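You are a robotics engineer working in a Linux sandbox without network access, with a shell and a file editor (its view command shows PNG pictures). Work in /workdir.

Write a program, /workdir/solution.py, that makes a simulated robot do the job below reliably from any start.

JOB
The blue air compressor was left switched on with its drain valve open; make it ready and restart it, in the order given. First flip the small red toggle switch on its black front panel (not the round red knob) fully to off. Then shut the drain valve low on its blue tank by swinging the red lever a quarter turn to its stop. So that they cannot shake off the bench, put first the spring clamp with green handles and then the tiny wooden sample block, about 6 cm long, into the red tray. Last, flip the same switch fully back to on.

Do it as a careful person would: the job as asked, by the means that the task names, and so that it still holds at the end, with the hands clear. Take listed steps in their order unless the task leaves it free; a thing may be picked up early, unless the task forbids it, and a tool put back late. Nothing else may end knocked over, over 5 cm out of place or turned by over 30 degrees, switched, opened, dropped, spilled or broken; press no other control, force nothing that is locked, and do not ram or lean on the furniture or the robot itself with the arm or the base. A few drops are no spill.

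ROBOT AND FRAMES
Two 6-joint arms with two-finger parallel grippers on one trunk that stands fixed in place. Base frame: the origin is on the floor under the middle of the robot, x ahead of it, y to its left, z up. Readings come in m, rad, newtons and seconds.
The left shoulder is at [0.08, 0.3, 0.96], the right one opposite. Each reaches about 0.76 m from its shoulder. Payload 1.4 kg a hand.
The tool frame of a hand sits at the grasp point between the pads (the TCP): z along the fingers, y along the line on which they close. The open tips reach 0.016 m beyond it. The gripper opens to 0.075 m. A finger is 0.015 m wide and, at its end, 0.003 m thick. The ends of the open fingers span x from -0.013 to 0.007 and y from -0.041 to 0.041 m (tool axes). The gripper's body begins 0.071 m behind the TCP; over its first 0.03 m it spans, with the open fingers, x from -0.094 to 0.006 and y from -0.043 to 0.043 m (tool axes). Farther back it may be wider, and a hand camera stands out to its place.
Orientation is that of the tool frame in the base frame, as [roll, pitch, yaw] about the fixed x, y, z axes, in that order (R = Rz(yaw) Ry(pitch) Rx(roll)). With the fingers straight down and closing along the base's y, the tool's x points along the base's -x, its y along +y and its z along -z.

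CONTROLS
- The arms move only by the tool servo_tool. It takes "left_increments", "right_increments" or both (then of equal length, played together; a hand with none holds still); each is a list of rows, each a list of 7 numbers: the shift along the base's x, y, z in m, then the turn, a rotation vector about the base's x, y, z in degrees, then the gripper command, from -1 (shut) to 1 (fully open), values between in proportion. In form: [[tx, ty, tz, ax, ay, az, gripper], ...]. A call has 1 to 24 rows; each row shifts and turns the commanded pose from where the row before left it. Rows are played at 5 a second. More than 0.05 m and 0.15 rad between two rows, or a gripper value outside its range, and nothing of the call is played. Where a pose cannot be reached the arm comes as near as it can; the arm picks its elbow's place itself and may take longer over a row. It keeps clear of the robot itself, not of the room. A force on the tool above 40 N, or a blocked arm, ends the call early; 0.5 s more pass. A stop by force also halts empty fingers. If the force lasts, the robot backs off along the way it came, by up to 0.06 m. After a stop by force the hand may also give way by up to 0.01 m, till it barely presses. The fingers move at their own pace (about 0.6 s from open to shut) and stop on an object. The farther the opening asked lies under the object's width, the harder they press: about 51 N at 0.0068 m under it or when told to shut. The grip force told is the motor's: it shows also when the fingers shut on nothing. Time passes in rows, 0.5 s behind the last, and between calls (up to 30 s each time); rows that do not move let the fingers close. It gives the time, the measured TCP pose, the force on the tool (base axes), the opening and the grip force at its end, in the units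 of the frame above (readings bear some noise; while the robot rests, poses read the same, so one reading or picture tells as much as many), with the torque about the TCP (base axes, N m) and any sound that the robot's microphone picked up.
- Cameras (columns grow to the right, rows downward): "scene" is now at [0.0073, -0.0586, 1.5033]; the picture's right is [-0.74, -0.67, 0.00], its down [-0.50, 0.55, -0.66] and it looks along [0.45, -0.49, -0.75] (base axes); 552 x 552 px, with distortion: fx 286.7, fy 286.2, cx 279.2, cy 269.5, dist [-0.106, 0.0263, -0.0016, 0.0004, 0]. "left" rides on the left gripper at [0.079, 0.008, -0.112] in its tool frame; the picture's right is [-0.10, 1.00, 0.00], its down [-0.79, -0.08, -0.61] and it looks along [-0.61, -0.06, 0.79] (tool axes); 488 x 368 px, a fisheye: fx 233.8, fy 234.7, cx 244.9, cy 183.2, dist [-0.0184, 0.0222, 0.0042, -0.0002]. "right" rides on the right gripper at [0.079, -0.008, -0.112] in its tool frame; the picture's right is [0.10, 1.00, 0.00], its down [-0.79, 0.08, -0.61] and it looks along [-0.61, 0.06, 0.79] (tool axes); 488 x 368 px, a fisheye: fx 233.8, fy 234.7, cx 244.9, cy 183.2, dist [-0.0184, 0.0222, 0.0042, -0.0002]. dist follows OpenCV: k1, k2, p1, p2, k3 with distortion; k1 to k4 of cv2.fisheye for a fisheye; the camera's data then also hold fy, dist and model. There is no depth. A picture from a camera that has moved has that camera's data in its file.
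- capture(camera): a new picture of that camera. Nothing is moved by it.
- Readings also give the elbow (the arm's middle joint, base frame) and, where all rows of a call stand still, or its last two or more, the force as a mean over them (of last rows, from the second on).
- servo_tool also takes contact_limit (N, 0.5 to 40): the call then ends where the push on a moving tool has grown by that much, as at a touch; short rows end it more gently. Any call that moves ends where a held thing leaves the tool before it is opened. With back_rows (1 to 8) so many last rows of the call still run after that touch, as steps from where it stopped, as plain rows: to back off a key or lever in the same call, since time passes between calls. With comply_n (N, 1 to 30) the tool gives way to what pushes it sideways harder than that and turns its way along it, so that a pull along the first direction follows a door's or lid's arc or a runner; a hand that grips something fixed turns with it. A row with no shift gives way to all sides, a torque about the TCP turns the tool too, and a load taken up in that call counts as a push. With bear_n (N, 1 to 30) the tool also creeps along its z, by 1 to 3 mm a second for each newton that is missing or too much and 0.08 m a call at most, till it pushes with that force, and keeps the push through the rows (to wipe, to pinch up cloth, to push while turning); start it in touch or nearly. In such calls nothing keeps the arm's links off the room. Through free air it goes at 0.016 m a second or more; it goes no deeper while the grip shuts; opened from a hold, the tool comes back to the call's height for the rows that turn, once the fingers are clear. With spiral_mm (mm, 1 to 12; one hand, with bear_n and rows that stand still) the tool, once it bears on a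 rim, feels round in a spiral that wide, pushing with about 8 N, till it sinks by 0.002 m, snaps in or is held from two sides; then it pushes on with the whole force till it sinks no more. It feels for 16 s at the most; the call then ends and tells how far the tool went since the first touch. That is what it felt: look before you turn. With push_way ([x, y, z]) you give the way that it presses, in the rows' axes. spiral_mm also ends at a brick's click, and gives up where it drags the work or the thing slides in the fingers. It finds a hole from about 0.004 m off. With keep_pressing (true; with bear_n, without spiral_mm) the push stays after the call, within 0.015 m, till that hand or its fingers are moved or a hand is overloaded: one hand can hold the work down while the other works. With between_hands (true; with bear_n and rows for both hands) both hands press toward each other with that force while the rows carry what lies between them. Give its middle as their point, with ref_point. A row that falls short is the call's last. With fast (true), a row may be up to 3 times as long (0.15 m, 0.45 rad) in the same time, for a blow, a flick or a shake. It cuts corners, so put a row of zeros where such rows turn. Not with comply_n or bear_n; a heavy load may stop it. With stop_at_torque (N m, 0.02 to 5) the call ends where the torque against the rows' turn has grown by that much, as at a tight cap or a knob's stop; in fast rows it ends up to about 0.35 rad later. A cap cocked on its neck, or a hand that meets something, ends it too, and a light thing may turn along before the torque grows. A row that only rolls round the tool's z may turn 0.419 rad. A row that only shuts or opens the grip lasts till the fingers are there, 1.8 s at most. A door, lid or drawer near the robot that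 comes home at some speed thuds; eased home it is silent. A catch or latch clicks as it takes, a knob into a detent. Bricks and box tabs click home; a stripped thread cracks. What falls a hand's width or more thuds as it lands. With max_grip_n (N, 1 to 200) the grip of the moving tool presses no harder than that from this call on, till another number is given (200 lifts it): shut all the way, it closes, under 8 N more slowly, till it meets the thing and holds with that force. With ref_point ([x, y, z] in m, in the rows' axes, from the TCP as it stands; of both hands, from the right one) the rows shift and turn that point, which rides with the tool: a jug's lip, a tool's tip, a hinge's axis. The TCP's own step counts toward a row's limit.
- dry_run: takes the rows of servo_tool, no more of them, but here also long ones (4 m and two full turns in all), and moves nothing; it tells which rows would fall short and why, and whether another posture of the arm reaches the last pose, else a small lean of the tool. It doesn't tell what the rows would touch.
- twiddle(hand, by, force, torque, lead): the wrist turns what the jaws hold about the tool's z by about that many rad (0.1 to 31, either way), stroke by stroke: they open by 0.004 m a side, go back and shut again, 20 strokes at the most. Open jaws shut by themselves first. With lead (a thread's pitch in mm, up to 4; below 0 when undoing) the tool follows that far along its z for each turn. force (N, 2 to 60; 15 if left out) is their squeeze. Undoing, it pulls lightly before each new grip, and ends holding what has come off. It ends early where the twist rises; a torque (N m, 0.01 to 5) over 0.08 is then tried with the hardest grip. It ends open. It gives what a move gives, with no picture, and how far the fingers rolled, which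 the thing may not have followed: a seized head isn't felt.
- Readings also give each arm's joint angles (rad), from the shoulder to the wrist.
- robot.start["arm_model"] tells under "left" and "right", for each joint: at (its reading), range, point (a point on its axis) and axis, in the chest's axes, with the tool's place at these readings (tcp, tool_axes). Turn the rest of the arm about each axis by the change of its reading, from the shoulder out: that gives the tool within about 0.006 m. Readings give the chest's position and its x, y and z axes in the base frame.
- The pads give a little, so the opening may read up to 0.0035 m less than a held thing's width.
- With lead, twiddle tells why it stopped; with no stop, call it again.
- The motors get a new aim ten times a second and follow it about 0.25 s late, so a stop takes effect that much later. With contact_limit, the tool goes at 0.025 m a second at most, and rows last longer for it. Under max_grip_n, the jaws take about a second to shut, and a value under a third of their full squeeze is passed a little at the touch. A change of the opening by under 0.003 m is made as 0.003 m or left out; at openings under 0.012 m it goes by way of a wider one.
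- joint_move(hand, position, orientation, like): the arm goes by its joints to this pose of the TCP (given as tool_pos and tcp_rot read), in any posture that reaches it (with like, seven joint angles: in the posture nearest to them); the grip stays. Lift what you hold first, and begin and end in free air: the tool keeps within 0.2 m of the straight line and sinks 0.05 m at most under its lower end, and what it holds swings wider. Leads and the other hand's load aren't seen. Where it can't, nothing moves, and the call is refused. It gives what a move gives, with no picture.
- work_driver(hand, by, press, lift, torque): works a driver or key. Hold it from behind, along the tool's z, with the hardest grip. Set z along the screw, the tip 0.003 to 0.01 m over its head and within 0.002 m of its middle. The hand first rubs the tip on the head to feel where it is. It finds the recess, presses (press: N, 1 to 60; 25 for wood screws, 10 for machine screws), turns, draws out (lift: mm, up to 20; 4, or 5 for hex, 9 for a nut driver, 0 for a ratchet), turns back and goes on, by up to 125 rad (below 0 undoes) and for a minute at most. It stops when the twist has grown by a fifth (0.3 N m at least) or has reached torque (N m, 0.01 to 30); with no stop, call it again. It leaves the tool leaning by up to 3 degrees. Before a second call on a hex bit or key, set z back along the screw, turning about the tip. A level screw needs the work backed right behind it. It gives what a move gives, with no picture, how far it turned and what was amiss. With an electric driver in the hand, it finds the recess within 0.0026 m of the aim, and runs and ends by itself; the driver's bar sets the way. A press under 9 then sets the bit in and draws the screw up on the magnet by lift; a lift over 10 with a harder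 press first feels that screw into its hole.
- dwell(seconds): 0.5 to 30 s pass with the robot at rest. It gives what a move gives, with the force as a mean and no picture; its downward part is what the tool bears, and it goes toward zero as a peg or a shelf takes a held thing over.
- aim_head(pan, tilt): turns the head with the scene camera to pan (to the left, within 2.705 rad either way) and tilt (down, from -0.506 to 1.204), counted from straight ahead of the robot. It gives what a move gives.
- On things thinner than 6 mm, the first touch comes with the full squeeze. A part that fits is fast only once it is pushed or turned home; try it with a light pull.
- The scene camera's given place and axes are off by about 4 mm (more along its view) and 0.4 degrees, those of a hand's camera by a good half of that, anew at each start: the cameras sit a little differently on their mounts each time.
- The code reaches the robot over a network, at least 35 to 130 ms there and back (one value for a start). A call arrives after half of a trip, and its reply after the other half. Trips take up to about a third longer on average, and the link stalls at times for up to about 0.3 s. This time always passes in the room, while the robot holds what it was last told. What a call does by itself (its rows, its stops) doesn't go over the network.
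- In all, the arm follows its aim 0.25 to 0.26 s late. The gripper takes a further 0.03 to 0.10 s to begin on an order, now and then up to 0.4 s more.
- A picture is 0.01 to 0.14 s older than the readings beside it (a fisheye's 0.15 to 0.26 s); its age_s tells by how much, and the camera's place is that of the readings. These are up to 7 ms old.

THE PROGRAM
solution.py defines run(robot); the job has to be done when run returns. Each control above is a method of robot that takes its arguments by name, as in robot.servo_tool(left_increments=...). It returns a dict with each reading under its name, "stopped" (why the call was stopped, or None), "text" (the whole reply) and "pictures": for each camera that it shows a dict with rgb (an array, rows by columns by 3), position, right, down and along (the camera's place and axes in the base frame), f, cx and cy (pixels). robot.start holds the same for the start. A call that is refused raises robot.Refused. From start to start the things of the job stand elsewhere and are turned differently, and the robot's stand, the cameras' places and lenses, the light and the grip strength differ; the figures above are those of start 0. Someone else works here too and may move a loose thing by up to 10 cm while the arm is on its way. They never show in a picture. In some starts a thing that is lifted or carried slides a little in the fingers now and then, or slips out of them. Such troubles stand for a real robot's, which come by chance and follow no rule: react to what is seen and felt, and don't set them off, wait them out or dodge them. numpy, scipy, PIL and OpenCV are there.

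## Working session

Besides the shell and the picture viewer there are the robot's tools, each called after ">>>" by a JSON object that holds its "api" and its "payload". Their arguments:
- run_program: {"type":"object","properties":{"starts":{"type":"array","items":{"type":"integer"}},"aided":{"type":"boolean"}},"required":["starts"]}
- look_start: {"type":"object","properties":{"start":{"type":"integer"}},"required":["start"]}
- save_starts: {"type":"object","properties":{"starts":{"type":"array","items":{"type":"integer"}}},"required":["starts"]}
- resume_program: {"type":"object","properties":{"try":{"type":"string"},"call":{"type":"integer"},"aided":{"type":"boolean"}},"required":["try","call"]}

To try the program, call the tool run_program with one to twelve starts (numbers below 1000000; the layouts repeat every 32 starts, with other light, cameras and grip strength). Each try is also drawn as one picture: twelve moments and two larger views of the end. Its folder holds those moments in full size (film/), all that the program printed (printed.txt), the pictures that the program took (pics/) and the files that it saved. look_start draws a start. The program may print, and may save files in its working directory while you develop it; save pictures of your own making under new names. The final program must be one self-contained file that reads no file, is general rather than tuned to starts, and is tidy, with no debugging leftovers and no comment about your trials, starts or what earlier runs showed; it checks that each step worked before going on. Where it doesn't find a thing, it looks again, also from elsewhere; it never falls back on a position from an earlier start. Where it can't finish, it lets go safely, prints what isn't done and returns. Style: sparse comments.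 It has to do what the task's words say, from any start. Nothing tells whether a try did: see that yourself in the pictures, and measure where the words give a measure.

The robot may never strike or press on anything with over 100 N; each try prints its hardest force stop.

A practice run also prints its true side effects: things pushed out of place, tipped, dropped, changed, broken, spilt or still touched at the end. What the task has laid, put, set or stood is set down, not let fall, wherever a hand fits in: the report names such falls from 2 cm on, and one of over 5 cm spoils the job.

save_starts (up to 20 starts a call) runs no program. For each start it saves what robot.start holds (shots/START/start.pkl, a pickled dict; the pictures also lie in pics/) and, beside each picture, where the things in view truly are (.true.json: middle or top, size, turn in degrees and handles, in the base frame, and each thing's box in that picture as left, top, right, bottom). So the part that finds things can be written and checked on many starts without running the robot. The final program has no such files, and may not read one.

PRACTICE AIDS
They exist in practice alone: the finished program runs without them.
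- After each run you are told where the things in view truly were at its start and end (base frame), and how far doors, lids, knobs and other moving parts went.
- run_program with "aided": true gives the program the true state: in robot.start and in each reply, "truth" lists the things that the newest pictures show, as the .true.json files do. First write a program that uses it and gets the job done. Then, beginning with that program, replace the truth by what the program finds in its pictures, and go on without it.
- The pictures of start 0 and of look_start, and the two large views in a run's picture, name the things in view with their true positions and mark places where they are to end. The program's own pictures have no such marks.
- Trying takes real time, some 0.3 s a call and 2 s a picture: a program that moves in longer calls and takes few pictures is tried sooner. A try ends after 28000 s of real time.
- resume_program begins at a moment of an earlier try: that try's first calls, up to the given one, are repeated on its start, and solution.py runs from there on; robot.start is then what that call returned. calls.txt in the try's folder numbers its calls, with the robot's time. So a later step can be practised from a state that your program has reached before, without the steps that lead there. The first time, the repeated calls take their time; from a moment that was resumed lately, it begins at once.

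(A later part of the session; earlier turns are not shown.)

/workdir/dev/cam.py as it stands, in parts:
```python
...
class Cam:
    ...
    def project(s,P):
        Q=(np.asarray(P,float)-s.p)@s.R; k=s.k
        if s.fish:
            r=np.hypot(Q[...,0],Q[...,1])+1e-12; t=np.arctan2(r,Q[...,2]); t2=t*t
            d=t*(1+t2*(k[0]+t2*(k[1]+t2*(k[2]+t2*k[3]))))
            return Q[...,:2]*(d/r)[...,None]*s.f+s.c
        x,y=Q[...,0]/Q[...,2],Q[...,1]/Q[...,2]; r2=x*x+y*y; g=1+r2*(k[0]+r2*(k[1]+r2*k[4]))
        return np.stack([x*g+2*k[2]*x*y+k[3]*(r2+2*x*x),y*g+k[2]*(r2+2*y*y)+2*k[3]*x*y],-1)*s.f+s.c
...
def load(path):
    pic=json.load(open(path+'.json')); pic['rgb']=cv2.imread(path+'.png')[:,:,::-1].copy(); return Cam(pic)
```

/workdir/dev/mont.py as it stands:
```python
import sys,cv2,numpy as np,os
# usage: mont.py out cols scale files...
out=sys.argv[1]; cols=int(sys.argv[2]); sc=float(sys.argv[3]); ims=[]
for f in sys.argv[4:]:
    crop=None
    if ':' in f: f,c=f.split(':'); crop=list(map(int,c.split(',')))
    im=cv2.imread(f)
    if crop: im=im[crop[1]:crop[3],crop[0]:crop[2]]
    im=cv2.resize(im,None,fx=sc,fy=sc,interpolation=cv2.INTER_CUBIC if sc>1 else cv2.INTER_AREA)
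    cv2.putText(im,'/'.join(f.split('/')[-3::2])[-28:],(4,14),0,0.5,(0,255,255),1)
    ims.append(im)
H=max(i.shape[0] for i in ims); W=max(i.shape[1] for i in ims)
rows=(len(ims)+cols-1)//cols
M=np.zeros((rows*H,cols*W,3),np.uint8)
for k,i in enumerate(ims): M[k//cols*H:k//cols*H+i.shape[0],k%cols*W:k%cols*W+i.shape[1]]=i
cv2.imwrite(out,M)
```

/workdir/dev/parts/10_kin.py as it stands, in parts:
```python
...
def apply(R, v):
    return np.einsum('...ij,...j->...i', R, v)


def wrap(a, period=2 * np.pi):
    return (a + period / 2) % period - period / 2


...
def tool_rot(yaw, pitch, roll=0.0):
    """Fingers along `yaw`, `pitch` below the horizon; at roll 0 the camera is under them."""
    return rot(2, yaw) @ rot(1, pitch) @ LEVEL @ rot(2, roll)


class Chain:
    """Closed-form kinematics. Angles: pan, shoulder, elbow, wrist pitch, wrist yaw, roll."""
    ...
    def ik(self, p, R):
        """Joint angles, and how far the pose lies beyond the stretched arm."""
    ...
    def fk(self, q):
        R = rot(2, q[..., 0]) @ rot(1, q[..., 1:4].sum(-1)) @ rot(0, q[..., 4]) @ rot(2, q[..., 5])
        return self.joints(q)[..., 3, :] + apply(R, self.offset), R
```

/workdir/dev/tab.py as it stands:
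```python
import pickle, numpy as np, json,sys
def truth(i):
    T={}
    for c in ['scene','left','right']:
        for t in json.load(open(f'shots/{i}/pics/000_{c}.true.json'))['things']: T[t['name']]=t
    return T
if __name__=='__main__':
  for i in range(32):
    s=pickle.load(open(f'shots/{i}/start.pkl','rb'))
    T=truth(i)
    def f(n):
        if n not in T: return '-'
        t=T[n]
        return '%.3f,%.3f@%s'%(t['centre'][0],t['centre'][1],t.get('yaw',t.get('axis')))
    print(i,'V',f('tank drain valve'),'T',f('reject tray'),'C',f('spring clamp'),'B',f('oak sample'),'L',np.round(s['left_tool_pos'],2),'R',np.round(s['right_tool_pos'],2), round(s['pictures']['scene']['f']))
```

```bash
cd /workdir; cat > dev/parts/00_head.py <<'E'
"""Switch the compressor off, shut its drain valve, clear clamp and block into the tray, switch it on."""
import copy
import itertools

import cv2
import numpy as np
from scipy.optimize import least_squares
from scipy.spatial.transform import Rotation

UP = np.array([0.0, 0.0, 1.0])
DEG = np.pi / 180


E
cat > dev/exp2.py <<'E'
import pickle
def run(robot):
    np.set_printoptions(precision=3,suppress=True,linewidth=160)
    LOG=[]; s=robot.start; D=DEG
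    C={h:Chain(s['arm_model'][h],np.array(s['chest position'])) for h in('left','right')}
    def pose(r,h): return np.array(r[h+'_tool_pos']),Rotation.from_euler('xyz',r[h+'_tcp_rot']).as_matrix()
    cmd={h:pose(s,h) for h in C}; st={'r':s}
    def play(h,poses,g,**kw):
        rows=[]
        for p,R in poses:
            rows.append([*(p-cmd[h][0]),*Rotation.from_matrix(R@cmd[h][1].T).as_rotvec(degrees=True),g]); cmd[h]=(p,R)
        for i in range(0,len(rows),24): r=robot.servo_tool(**{h+'_increments':[[float(v) for v in x] for x in rows[i:i+24]]},**kw)
        st['r']=r; pm,Rm=pose(r,h); LOG.append(('go',h,p,R,r))
        print(h[0],r['t'],'cmd',p,'err',np.round((pm-p)*1000,1),'dq',np.round((C[h].ik(p,R)[0]-C[h].ik(pm,Rm)[0])*1000),r[h+'_ft_force'],r['stopped'] or '',[v for k,v in r.items() if 'reach' in k] or '')
    def go(h,p,R,g=1,**kw):
        p=np.array(p,float); q0=C[h].ik(*cmd[h])[0]; q1,far=C[h].ik(p,R)
        if far>0 or (q1<C[h].low).any() or (q1>C[h].high).any(): print('infeasible',p,q1); return
        n=int(max(1,np.ceil(np.linalg.norm(p-cmd[h][0])/0.025),np.ceil(np.abs(q1-q0).max()/0.09),np.ceil(Rotation.from_matrix(R@cmd[h][1].T).magnitude()/0.09)))
        play(h,[C[h].fk(q0+(q1-q0)*(k+1)/n) for k in range(n)],g,**kw)
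    def cap(c,tag=''):
        r=robot.capture(camera=c); LOG.append(('cap',c,r,tag))
    go('left',[0.31,0.3,1.0],tool_rot(0,90*D))
    go('right',[0.31,-0.3,1.0],tool_rot(0,90*D))
    go('left',[0.68,0.1,1.07],tool_rot(-15*D,20*D,-90*D),-1)
    R=cmd['left'][1]
    for d,n in (([0,0,-0.004],6),([0,0,0.004],6),([0,-0.004,0],4),([0,0.004,0],4),([-0.004,0,0],4),([0.004,0,0],4)):
        for i in range(n): go('left',cmd['left'][0]+d,R,-1)
    r=robot.dwell(seconds=3); print('dwell',pose(r,'left')[0]-cmd['left'][0],r['left_ft_force'])
    for p,a in (([0.62,0.14,1.07],(-15,20,-90)),([0.66,0.14,1.0],(-15,20,-90)),([0.62,0.14,1.1],(-15,20,-90)),([0.62,0.14,1.1],(-15,20,-45)),([0.62,0.14,1.1],(-15,20,0)),([0.62,0.14,1.1],(-15,20,45)),([0.62,0.14,1.1],(-15,20,90)),([0.62,0.14,1.05],(-15,40,0)),([0.62,0.14,1.0],(-15,40,0)),([0.5,0.2,1.05],(-15,60,0))):
        go('left',p,tool_rot(*np.array(a)*D),1); cap('left')
    robot.aim_head(pan=0.0,tilt=0.7)
    for a,g in (((-45,0,0),1),((-45,0,90),1),((-45,0,-90),1),((-45,0,0),-1)):
        go('left',[0.3,-0.05,1.25],tool_rot(*np.array(a)*D),g); cap('scene')
    go('left',[0.31,0.3,1.0],tool_rot(0,90*D))
    T={t['name']:t for t in s['truth']}
    for n in('spring clamp','oak sample'):
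        c=np.array(T[n]['centre']); h='left'
        y0=np.arctan2(c[1]-0.3,c[0]-0.06); yaw=y0+wrap(T[n]['yaw']*D+(30*D if 'clamp' in n else 0)-y0,np.pi)
        R=tool_rot(yaw,75*D)
        for up in(0.12,0.07,0.035):
            go(h,c+[0,0,up],R,0.8); cap(h)
        go(h,c+[0,0,0.12],R,0.8)
    pickle.dump(LOG,open('log.pkl','wb'))
E
cat dev/parts/00_head.py dev/parts/10_kin.py dev/exp2.py > solution.py
```

```text
(no output)
```

>>> {"api": "run_program", "payload": {"starts": [4], "aided": true}}

```text
start 4: the program ran to its end; ended at 89 s after 72 calls; force stops 0; side effects: nailer was pushed out of place; reject tray was pushed out of place; reject tray is still touched; picture: runs/004_start4/film.png
truly, at the start (base frame, m): compressor switch middle [0.731, 0.08, 1.064], turned to 24.0 degrees (shut -24.0, open 24.0); tank drain valve middle [0.737, 0.11, 0.951], turned to 90.0 degrees (shut 0.0, open 90.0); spring clamp middle [0.484, 0.176, 0.89], turned -139.0 degrees; reject tray middle [0.558, -0.045, 0.91], turned 90.0 degrees; oak sample middle [0.402, -0.033, 0.889], turned -143.0 degrees; nailer safety nose middle [0.44, -0.192, 0.906], slid to -0.0 (shut 0.0, open 0.006); spring clamp handle middle [0.451, 0.2, 0.89], turned to -0.0 degrees (shut 0.0, open 38.0); nailer trigger middle [0.494, -0.315, 0.906], slid to -0.0 (shut 0.0, open 0.006); brad nailer middle [0.537, -0.295, 0.906], turned 90.0 degrees; newel block middle [0.53, 0.4, 0.924], turned -10.0 degrees; nailer magazine middle [0.56, -0.201, 0.904], slid to 0.0 (shut 0.0, open 0.11); pulls drawer middle [0.564, -0.123, 0.761], slid to 0.0 (shut 0.0, open 0.328); nailer magazine catch middle [0.625, -0.186, 0.906], turned to -0.0 degrees (shut 0.0, open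 14.0); hinges drawer middle [0.564, 0.493, 0.761], slid to 0.0 (shut 0.0, open 0.328); niche back middle [0.43, -0.65, 0.886], turned -93.0 degrees
truly, at the end (base frame, m): compressor switch middle [0.731, 0.08, 1.064], turned to 23.9 degrees (shut -24.0, open 24.0); tank drain valve middle [0.737, 0.11, 0.951], turned to 90.0 degrees (shut 0.0, open 90.0); spring clamp middle [0.484, 0.176, 0.89], turned -139.0 degrees; reject tray middle [0.528, -0.144, 0.91], turned 104.0 degrees; oak sample middle [0.385, -0.041, 0.889], turned -162.0 degrees; nailer safety nose middle [0.427, -0.289, 0.906], slid to -0.0 (shut 0.0, open 0.006); spring clamp handle middle [0.451, 0.2, 0.89], turned to -0.0 degrees (shut 0.0, open 38.0); brad nailer middle [0.54, -0.374, 0.906], turned 100.0 degrees; nailer magazine middle [0.546, -0.277, 0.905], slid to 0.0001 (shut 0.0, open 0.11); pulls drawer middle [0.564, -0.123, 0.761], slid to 0.0 (shut 0.0, open 0.328); niche back middle [0.43, -0.65, 0.886], turned -93.0 degrees; air regulator knob middle [0.735, 0.17, 1.058], turned to 45.0 degrees (shut -90.0, open 90.0); newel block middle [0.53, 0.4, 0.924], turned -10.0 degrees; safety valve ring middle [0.725, 0.27, 1.058], slid to -0.0 (shut 0.0, open 0.008)
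truly, parts that move: compressor switch turns from -24 (shut) to 24 (open) degrees: 24 at the start, 23.9 to 24 on the way, 23.9 at the end; tank drain valve turns from 0 (shut) to 90 (open) degrees: 90 at the start, 90 to 90 on the way, 90 at the end; nailer safety nose slides from 0 (shut) to 6 (open) mm: -0 at the start, -0 to -0 on the way, -0 at the end; spring clamp handle turns from 0 (shut) to 38 (open) degrees: -0 at the start, -0 to -0 on the way, -0 at the end; nailer trigger slides from 0 (shut) to 6 (open) mm: -0 at the start, -0 to -0 on the way, -0 at the end; nailer magazine slides from 0 (shut) to 110 (open) mm: 0 at the start, 0 to 0.1 on the way, 0.1 at the end; pulls drawer slides from 0 (shut) to 328 (open) mm: 0 at the start, 0 to 0 on the way, 0 at the end; nailer magazine catch turns from 0 (shut) to 14 (open) degrees: -0 at the start, -0 to -0 on the way, -0 at the end
 1.8, -1.0]  
l 28.8 cmd [0.676 0.1   1.07 ] err [-2.2  0.2  4.1] dq [  1.  15. -18.  16.   3.   6.] [-11.6, 2.0, -2.5]  
l 29.6 cmd [0.68 0.1  1.07] err [-2.2 -0.9  4.3] dq [  4.  14. -19.  19.   5.   6.] [-8.2, 1.2, -1.7]  
dwell [-0.002 -0.001  0.005] [-5.3, 1.4, -1.2]
l 34.7 cmd [0.62 0.14 1.07] err [ 2.1 -1.2 -6.7] dq [  4. -15.   8.  -9.   8.   4.] [6.6, -1.7, 1.0]  
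l 36.1 cmd [0.66 0.14 1.  ] err [-3.4 -1.5  0.8] dq [  6.  13. -14.  -4.   9.   7.] [-7.4, 0.2, 0.8]  
l 37.8 cmd [0.62 0.14 1.1 ] err [  0.8   2.2 -10.5] dq [ -5.  -9. -17.  12.  -4.   1.] [0.9, 0.8, -2.6]  
l 40.2 cmd [0.62 0.14 1.1 ] err [-1.6  1.4  2.7] dq [ -3.  13. -16.  14.  -3.   6.] [-8.0, 1.3, -3.7]  
l 42.6 cmd [0.62 0.14 1.1 ] err [-1.6  1.6  2.6] dq [-4. 11. -9.  4. -7.  3.] [-9.3, 2.3, -4.7]  
l 45.1 cmd [0.62 0.14 1.1 ] err [ 0.8  0.6 -0.9] dq [-4. -3.  5. -5. -8.  8.] [5.8, -2.0, 2.9]  
l 47.5 cmd [0.62 0.14 1.1 ] err [ 2.   0.6 -6.5] dq [ -3. -12.  -0.   2.  -3.   5.] [8.0, -2.5, 1.8]  
l 51.8 cmd [0.62 0.14 1.05] err [-1.4 -1.4  4.5] dq [  4.  13. -10.   7.   4.  -4.] [-4.5, 0.4, -1.8]  
l 53.2 cmd [0.62 0.14 1.  ] err [-0.3 -1.3 -6.6] dq [  4. -16.  10. -12.   5.  -4.] [7.6, -3.3, 2.8]  
l 55.2 cmd [0.5  0.2  1.05] err [ 1.6 -2.1 -5. ] dq [  5.  -6. -10.  13.   7.   9.] [7.2, -2.8, 3.8]  
l 60.2 cmd [ 0.3  -0.05  1.25] err [ 1.4 -1.2 -1.8] dq [ 0. -6.  0.  3.  4. -5.] [2.2, -1.2, 2.8]  
l 64.5 cmd [ 0.3  -0.05  1.25] err [0.4 1.  2.7] dq [-2.  1.  7. -4. -0.  5.] [0.2, -0.5, 1.7]  
l 72.7 cmd [ 0.3  -0.05  1.25] err [ 0.4 -1.9 -1.1] dq [ 3. -6.  2.  2.  4. -2.] [0.2, -0.1, -2.0]  
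l 76.9 cmd [ 0.3  -0.05  1.25] err [-0.3  0.8 -0.9] dq [ -3.   7. -14.  12.  -7.   3.] [-0.1, 2.3, -4.5]  
l 81.5 cmd [0.31 0.3  1.  ] err [-1.4  0.4 -0.1] dq [ 5.  7. -8.  3.  9. -2.] [-1.3, -0.9, -0.6]  
infeasible [0.484 0.176 1.01 ] [-0.286  0.878  0.164  2.087 -0.262 -1.524]
l 85.6 cmd [0.484 0.176 0.96 ] err [ 5.5 -1.5  3.4] dq [-2.  3.  8. 18. -5. -6.] [-3.3, 2.0, -1.6]  
l 86.6 cmd [0.484 0.176 0.925] err [-0.1 -0.5 -6.3] dq [ -0. -26.  19. -14.  -4.  -5.] [6.5, -1.7, 0.2]  
infeasible [0.484 0.176 1.01 ] [-0.286  0.878  0.164  2.087 -0.262 -1.524]
infeasible [ 0.402 -0.033  1.009] [-0.774  0.995  0.     2.106 -0.259 -1.414]
infeasible [ 0.402 -0.033  0.959] [-0.774  1.061  0.033  2.008 -0.259 -1.414]
l 89.2 cmd [ 0.402 -0.033  0.924] err [ 8.7 15.5 10. ] dq [-20.  18.   6. -25.  46.   2.] [1.6, 2.5, 2.6]  
infeasible [ 0.402 -0.033  1.009] [-0.774  0.995  0.     2.106 -0.259 -1.414]
```

```bash
cd /workdir
head -31 runs/004_start4/printed.txt | cut -c1-110; ls runs/004_start4/pics/*.png | xargs -n1 basename | tr '\n' ' '; cat > dev/t2.py <<'E'
exec(open('dev/parts/00_head.py').read()); exec(open('dev/parts/10_kin.py').read())
import pickle
s=pickle.load(open('shots/4/start.pkl','rb')); c=Chain(s['arm_model']['left'],np.array(s['chest position']))
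print('max pitch; rows z, cols r')
rs=np.arange(0.2,0.72,0.04); print('     ',np.round(rs*100).astype(int))
for roll in (0,90):
  for z in(0.895,0.93,0.97,1.0,1.05,1.1):
    out=[]
    for r in rs:
        P=np.arange(110,-1,-1); R=tool_rot(0,P*DEG,roll*DEG); q,far=c.ik(np.array([0.06+r,0.3,z])+R[...,0]*(0.044 if roll else 0),R)
        ok=(q>c.low+[0,0,0.3,0,0,0]).all(1)&(q<c.high-0.04).all(1)
        out.append(P[ok][0] if ok.any() else 0)
    print('%.3f'%z,np.array(out))
E
python3 dev/t2.py
```

```text
l 1.8 cmd [0.31 0.3  1.  ] err [-1.8  0.8 -3.5] dq [ -3.  -1. -14.   6.  -1.  -4.] [-2.5, 0.8, -3.3]  
r 3.5 cmd [ 0.31 -0.3   1.  ] err [-1.1  0.5 -4.4] dq [  0. -10.  -9.   3.   4.   2.] [-2.2, -0.2, -3.4]  
l 8.1 cmd [0.68 0.1  1.07] err [-2.5  3.3  1.9] dq [ -4.  15. -14.  -3.   2.  -5.] [0.4, 0.1, 0.2]  
l 8.9 cmd [0.68  0.1   1.066] err [-0.6  2.8  8.3] dq [-4. 13. -0.  1.  1. -4.] [0.1, 1.6, 1.8]  
l 9.7 cmd [0.68  0.1   1.062] err [-0.4  2.4  7.7] dq [-3. 12.  1.  0.  2. -3.] [-0.2, -0.7, 2.7]  
l 10.4 cmd [0.68  0.1   1.058] err [-0.7  2.6  7.2] dq [-3. 13. -1. -1.  1. -3.] [1.7, 0.1, 0.8]  
l 11.2 cmd [0.68  0.1   1.054] err [-0.8  2.4  9.2] dq [-3. 15.  1. -2.  2. -2.] [-0.1, 0.3, 2.5]  
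l 11.9 cmd [0.68 0.1  1.05] err [-0.3  2.3  9.2] dq [-3. 13.  4. -3.  1. -2.] [0.2, 0.2, 1.6]  
l 12.7 cmd [0.68  0.1   1.046] err [-1.   2.4  7.4] dq [-3. 14. -3. -1.  2. -3.] [0.6, 0.8, 0.9]  
l 13.5 cmd [0.68 0.1  1.05] err [-1.1  2.4  3.5] dq [ -3.  12. -12.   9.   2.  -3.] [-3.0, 1.9, 0.0]  
l 14.2 cmd [0.68  0.1   1.054] err [-1.1  2.4 -0.1] dq [ -3.   9. -18.  14.   2.  -3.] [-4.7, 1.8, -1.0]  
l 15.0 cmd [0.68  0.1   1.058] err [-0.8  2.7 -1. ] dq [ -3.   7. -17.  13.   2.  -4.] [-8.2, 2.5, -1.9]  
l 15.8 cmd [0.68  0.1   1.062] err [-0.6  2.2 -1.5] dq [ -2.   5. -17.  14.   2.  -3.] [-5.5, 2.1, -2.6]  
l 16.5 cmd [0.68  0.1   1.066] err [-0.5  2.5 -3.4] dq [ -3.   4. -21.  19.   2.  -4.] [-3.1, 0.7, -1.0]  
l 17.3 cmd [0.68 0.1  1.07] err [-0.1  2.3 -3.2] dq [ -3.   3. -18.  17.   2.  -3.] [-1.6, 0.2, -0.5]  
l 18.1 cmd [0.68  0.096 1.07 ] err [-0.8  2.4 -1.2] dq [ -4.   6. -18.  16.  -4.  -3.] [-4.2, 1.9, -1.3]  
l 18.9 cmd [0.68  0.092 1.07 ] err [-1.4  1.5  2.7] dq [ -3.  11. -16.  16.  -5.  -4.] [-6.1, 1.0, -1.5]  
l 19.6 cmd [0.68  0.088 1.07 ] err [-1.3  2.1  5.7] dq [ -4.  14. -13.  16.  -7.  -4.] [-6.0, 2.1, -1.9]  
l 20.4 cmd [0.68  0.084 1.07 ] err [-1.9  1.9  5.2] dq [ -4.  16. -19.  19.  -7.  -2.] [-5.4, 2.5, -1.5]  
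l 21.2 cmd [0.68  0.088 1.07 ] err [-1.2  0.3  5.2] dq [ -0.  11. -12.  17.  -2.  -1.] [-2.4, 1.1, 0.5]  
l 21.9 cmd [0.68  0.092 1.07 ] err [-0.4 -1.7  5.3] dq [ 4.  6. -3. 13.  4.  2.] [0.3, -2.0, 1.7]  
l 22.7 cmd [0.68  0.096 1.07 ] err [ 0.2 -1.5  4.6] dq [ 4.  4. -0. 11.  6.  4.] [6.0, -1.4, 1.6]  
l 23.4 cmd [0.68 0.1  1.07] err [ 0.7 -1.6  1.8] dq [ 3. -1.  3.  6.  5.  6.] [2.8, -1.9, 1.6]  
l 24.2 cmd [0.676 0.1   1.07 ] err [ 1.7 -1.3 -8.8] dq [  2. -16.   2.  -0.   4.   6.] [9.4, -3.8, 1.1]  
l 25.0 cmd [0.672 0.1   1.07 ] err [ 1.6 -0.5 -8.8] dq [  1. -15.   1.  -1.   3.   5.] [7.3, -1.8, 1.4]  
l 25.8 cmd [0.668 0.1   1.07 ] err [ 1.9 -0.6 -9.1] dq [  0. -17.   4.  -3.   1.   3.] [6.6, -1.8, 1.1]  
l 26.5 cmd [0.664 0.1   1.07 ] err [ 1.5 -0.  -8.7] dq [ -1. -14.   1.  -3.  -0.   3.] [6.3, -1.7, 0.5]  
l 27.3 cmd [0.668 0.1   1.07 ] err [-1.3 -0.  -5.8] dq [  1.   0. -16.   7.   1.   4.] [-4.5, 1.0, -1.8]  
l 28.1 cmd [0.672 0.1   1.07 ] err [-2.   0.2  6. ] dq [  1.  15. -13.  12.   3.   6.] [-5.5, 1.8, -1.0]  
l 28.8 cmd [0.676 0.1   1.07 ] err [-2.2  0.2  4.1] dq [  1.  15. -18.  16.   3.   6.] [-11.6, 2.0, -2.5]  
l 29.6 cmd [0.68 0.1  1.07] err [-2.2 -0.9  4.3] dq [  4.  14. -19.  19.   5.   6.] [-8.2, 1.2, -1.7]  
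000_left.png 000_right.png 000_scene.png 040_left.png 042_left.png 044_left.png 047_left.png 049_left.png 051_left.png 054_left.png 056_left.png 059_left.png 061_left.png 065_scene.png 067_scene.png 071_scene.png 073_scene.png 075_left.png 078_left.png 080_left.png 081_left.png 082_left.png 084_left.png max pitch; rows z, cols r
      [20 24 28 32 36 40 44 48 52 56 60 64 68]
0.895 [110 110 110 110 104  98  92  83  74  65  56  47  37]
0.930 [110 110 109 104  99  94  88  80  71  62  53  44  35]
0.970 [107 104 101  97  93  88  82  75  66  58  50  41  32]
1.000 [97 96 94 91 87 83 78 71 63 54 46 38 29]
1.050 [82 83 82 81 78 75 70 63 56 48 40 32 23]
1.100 [68 70 71 70 69 66 62 55 48 41 33 26 17]
0.895 [110 110 110 110 108 103  98  92  85  76  66  57  47]
0.930 [110 110 110 107 103  99  94  88  81  73  64  55  45]
0.970 [104 103 102  99  96  93  88  83  77  68  60  51  41]
1.000 [94 96 95 94 91 88 84 80 73 65 57 48 39]
1.050 [80 83 84 84 82 80 77 72 66 58 51 42 33]
1.100 [68 72 73 74 73 71 69 65 58 51 44 36 26]
```

```bash
cd /workdir; cat > dev/grip.py <<'E'
import sys; sys.path.insert(0,'dev')
from cam import *
import pickle
L=pickle.load(open('runs/004_start4/log.pkl','rb')); ims=[]
for e in L:
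    if e[0]=='go': last=e
    elif e[1]=='scene':
        c=Cam(e[2]['pictures']['scene']); p=np.array(last[4]['left_tool_pos']); R=Rot.from_euler('xyz',last[4]['left_tcp_rot']).as_matrix()
        k=len(ims); ax=1 if k in(0,3) else 0
        z,u=np.meshgrid(np.arange(-0.27,0.05,0.0004),np.arange(0.12,-0.12,-0.0004))
        P=np.zeros(z.shape+(3,)); P[...,2]=z; P[...,ax]=u
        if ax==1: P[...,0]=-0.01
        uv=c.project(p+P@R.T).astype(np.float32); im=cv2.remap(c.rgb[:,:,::-1],uv[...,0],uv[...,1],cv2.INTER_CUBIC)
        im=(255*(im/255.)**0.7).astype(np.uint8)
        for zz in np.arange(-0.26,0.05,0.02):
            for uu in np.arange(-0.1,0.11,0.02): cv2.circle(im,(int((zz+0.27)/0.0004),int((0.12-uu)/0.0004)),4 if abs(zz)+abs(uu)<1e-6 else 1,(0,255,0),-1)
        print(R.T@(c.p-p))
        ims.append(im[:600,:800])
cv2.imwrite('pics/z.png',np.vstack([np.hstack(ims[:2]),np.hstack(ims[2:4])]))
E
python3 dev/grip.py; P=runs/004_start4/pics; python3 dev/mont.py pics/z2.png 2 1.6 $P/078_left.png $P/080_left.png
```

```text
[-0.26733871 -0.14629448 -0.22257071]
[-0.15096674  0.26247977 -0.21816454]
[ 0.14692621 -0.26630688 -0.22151623]
[-0.26664795 -0.15089429 -0.21673026]
```

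View /workdir/pics/z.png

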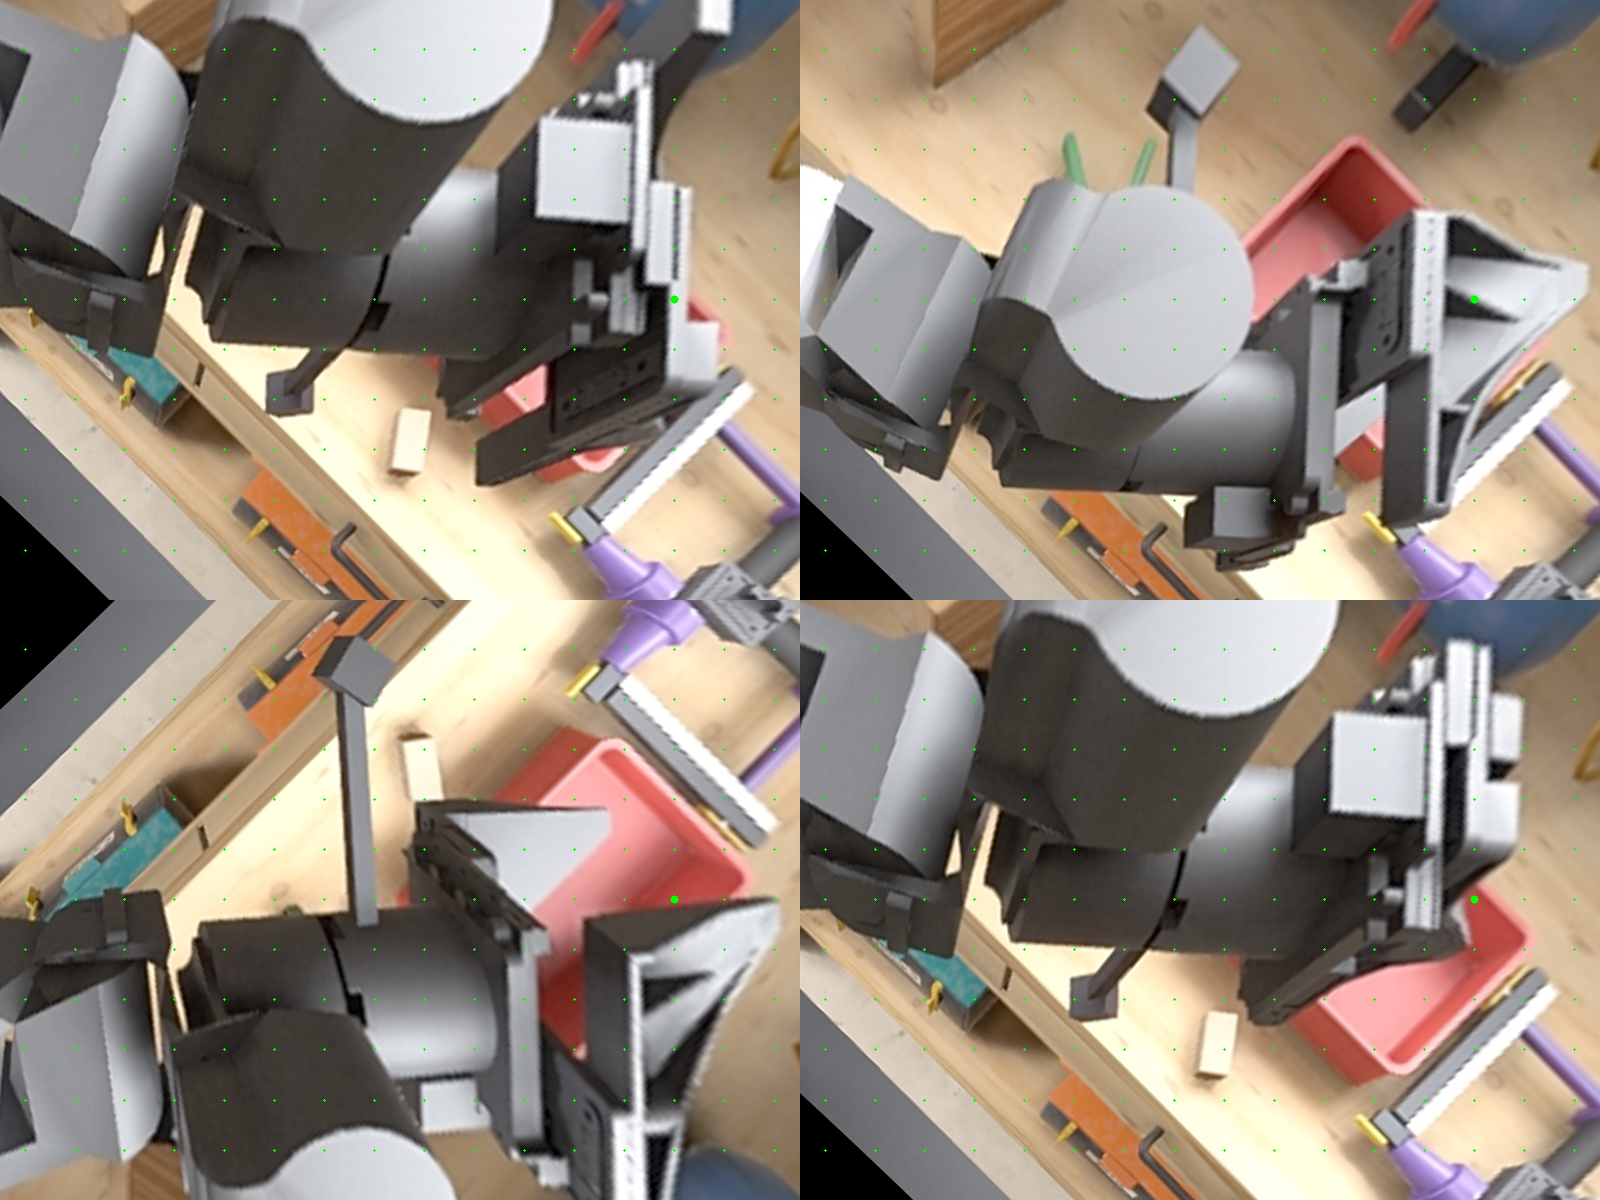

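View /workdir/pics/z2.png

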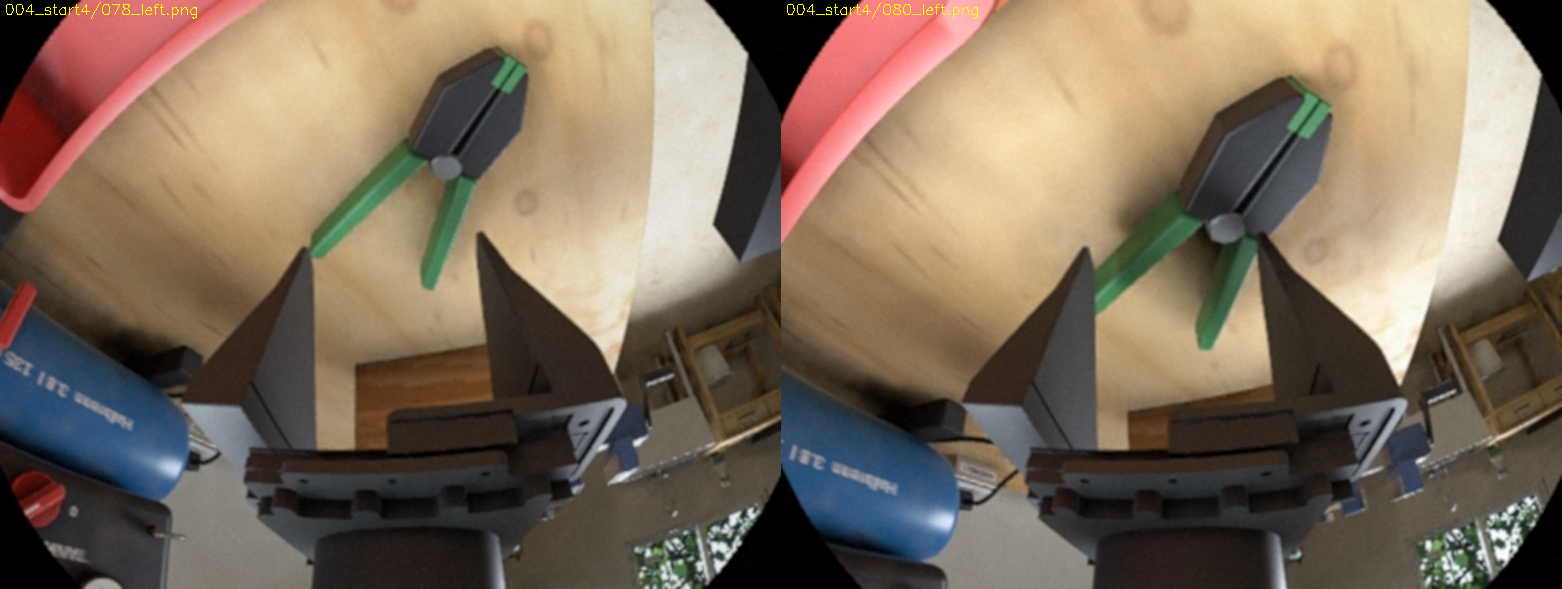

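```bash
cd /workdir
cat > dev/blk.py <<'E'
import sys; sys.path.insert(0,'dev')
from cam import *
from tab import truth
import pickle
from scipy.optimize import least_squares
ims=[]
for i in range(32):
    T=truth(i)
    if 'oak sample' not in T: ims.append(np.zeros((160,160,3),np.uint8)); continue
    c=Cam(pickle.load(open(f'shots/{i}/start.pkl','rb'))['pictures']['scene']); u,v=c.project(T['oak sample']['centre']).round().astype(int)
    ims.append(cv2.resize(c.rgb[v-20:v+20,u-20:u+20,::-1],None,fx=4,fy=4,interpolation=cv2.INTER_CUBIC))
A=np.vstack([np.hstack(ims[k:k+8]) for k in range(0,32,8)])
c=load('runs/004_start4/pics/078_left')
uv=(np.array([[515,62],[446,167],[316,251],[428,284],[441,88],[523,135]])+.5)/1.6-.5
def P(x):
    Q=np.array([[0.0616,0,0],[0,0,0.0],[-0.085,0.041,-0.003],[-0.085,-0.041,-0.003],[x[6],x[7],0],[x[6],-x[7],0]])
    return Rot.from_rotvec(x[3:6]).apply(Rot.from_euler('z',-139,degrees=True).apply(Q))+x[:3]
r=least_squares(lambda x:np.r_[(c.project(P(x))-uv).ravel(),x[3:6]*5],[0.46,0.184,0.9,0,0,0,0.03,0.02]); x=r.x; print(x.round(4),r.fun.round(1))
v,u=np.meshgrid(np.arange(0.06,-0.06,-0.00025),np.arange(0.07,-0.09,-0.00025))
G=Rot.from_rotvec(x[3:6]).apply(Rot.from_euler('z',-139,degrees=True).apply(np.stack([u,v,0*u],-1).reshape(-1,3)))+x[:3]
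m=c.project(G).reshape(u.shape+(2,)).astype(np.float32); B=cv2.remap(c.rgb[:,:,::-1],m[...,0],m[...,1],cv2.INTER_CUBIC)
B[::40,::4]=(255,255,0); B[::4,::40]=(255,255,0)
cv2.imwrite('pics/z.png',np.hstack([A,B[:640]]))
E
python3 dev/blk.py
```

```text
[ 0.4632  0.1808  0.8926  0.006  -0.0727 -0.0352  0.0343  0.0241] [ 0.7  1.7  0.3 -0.9 -1.3 -0.1  1.5  0.3 -0.8  0.  -0.4 -0.9  0.  -0.4
 -0.2]
```

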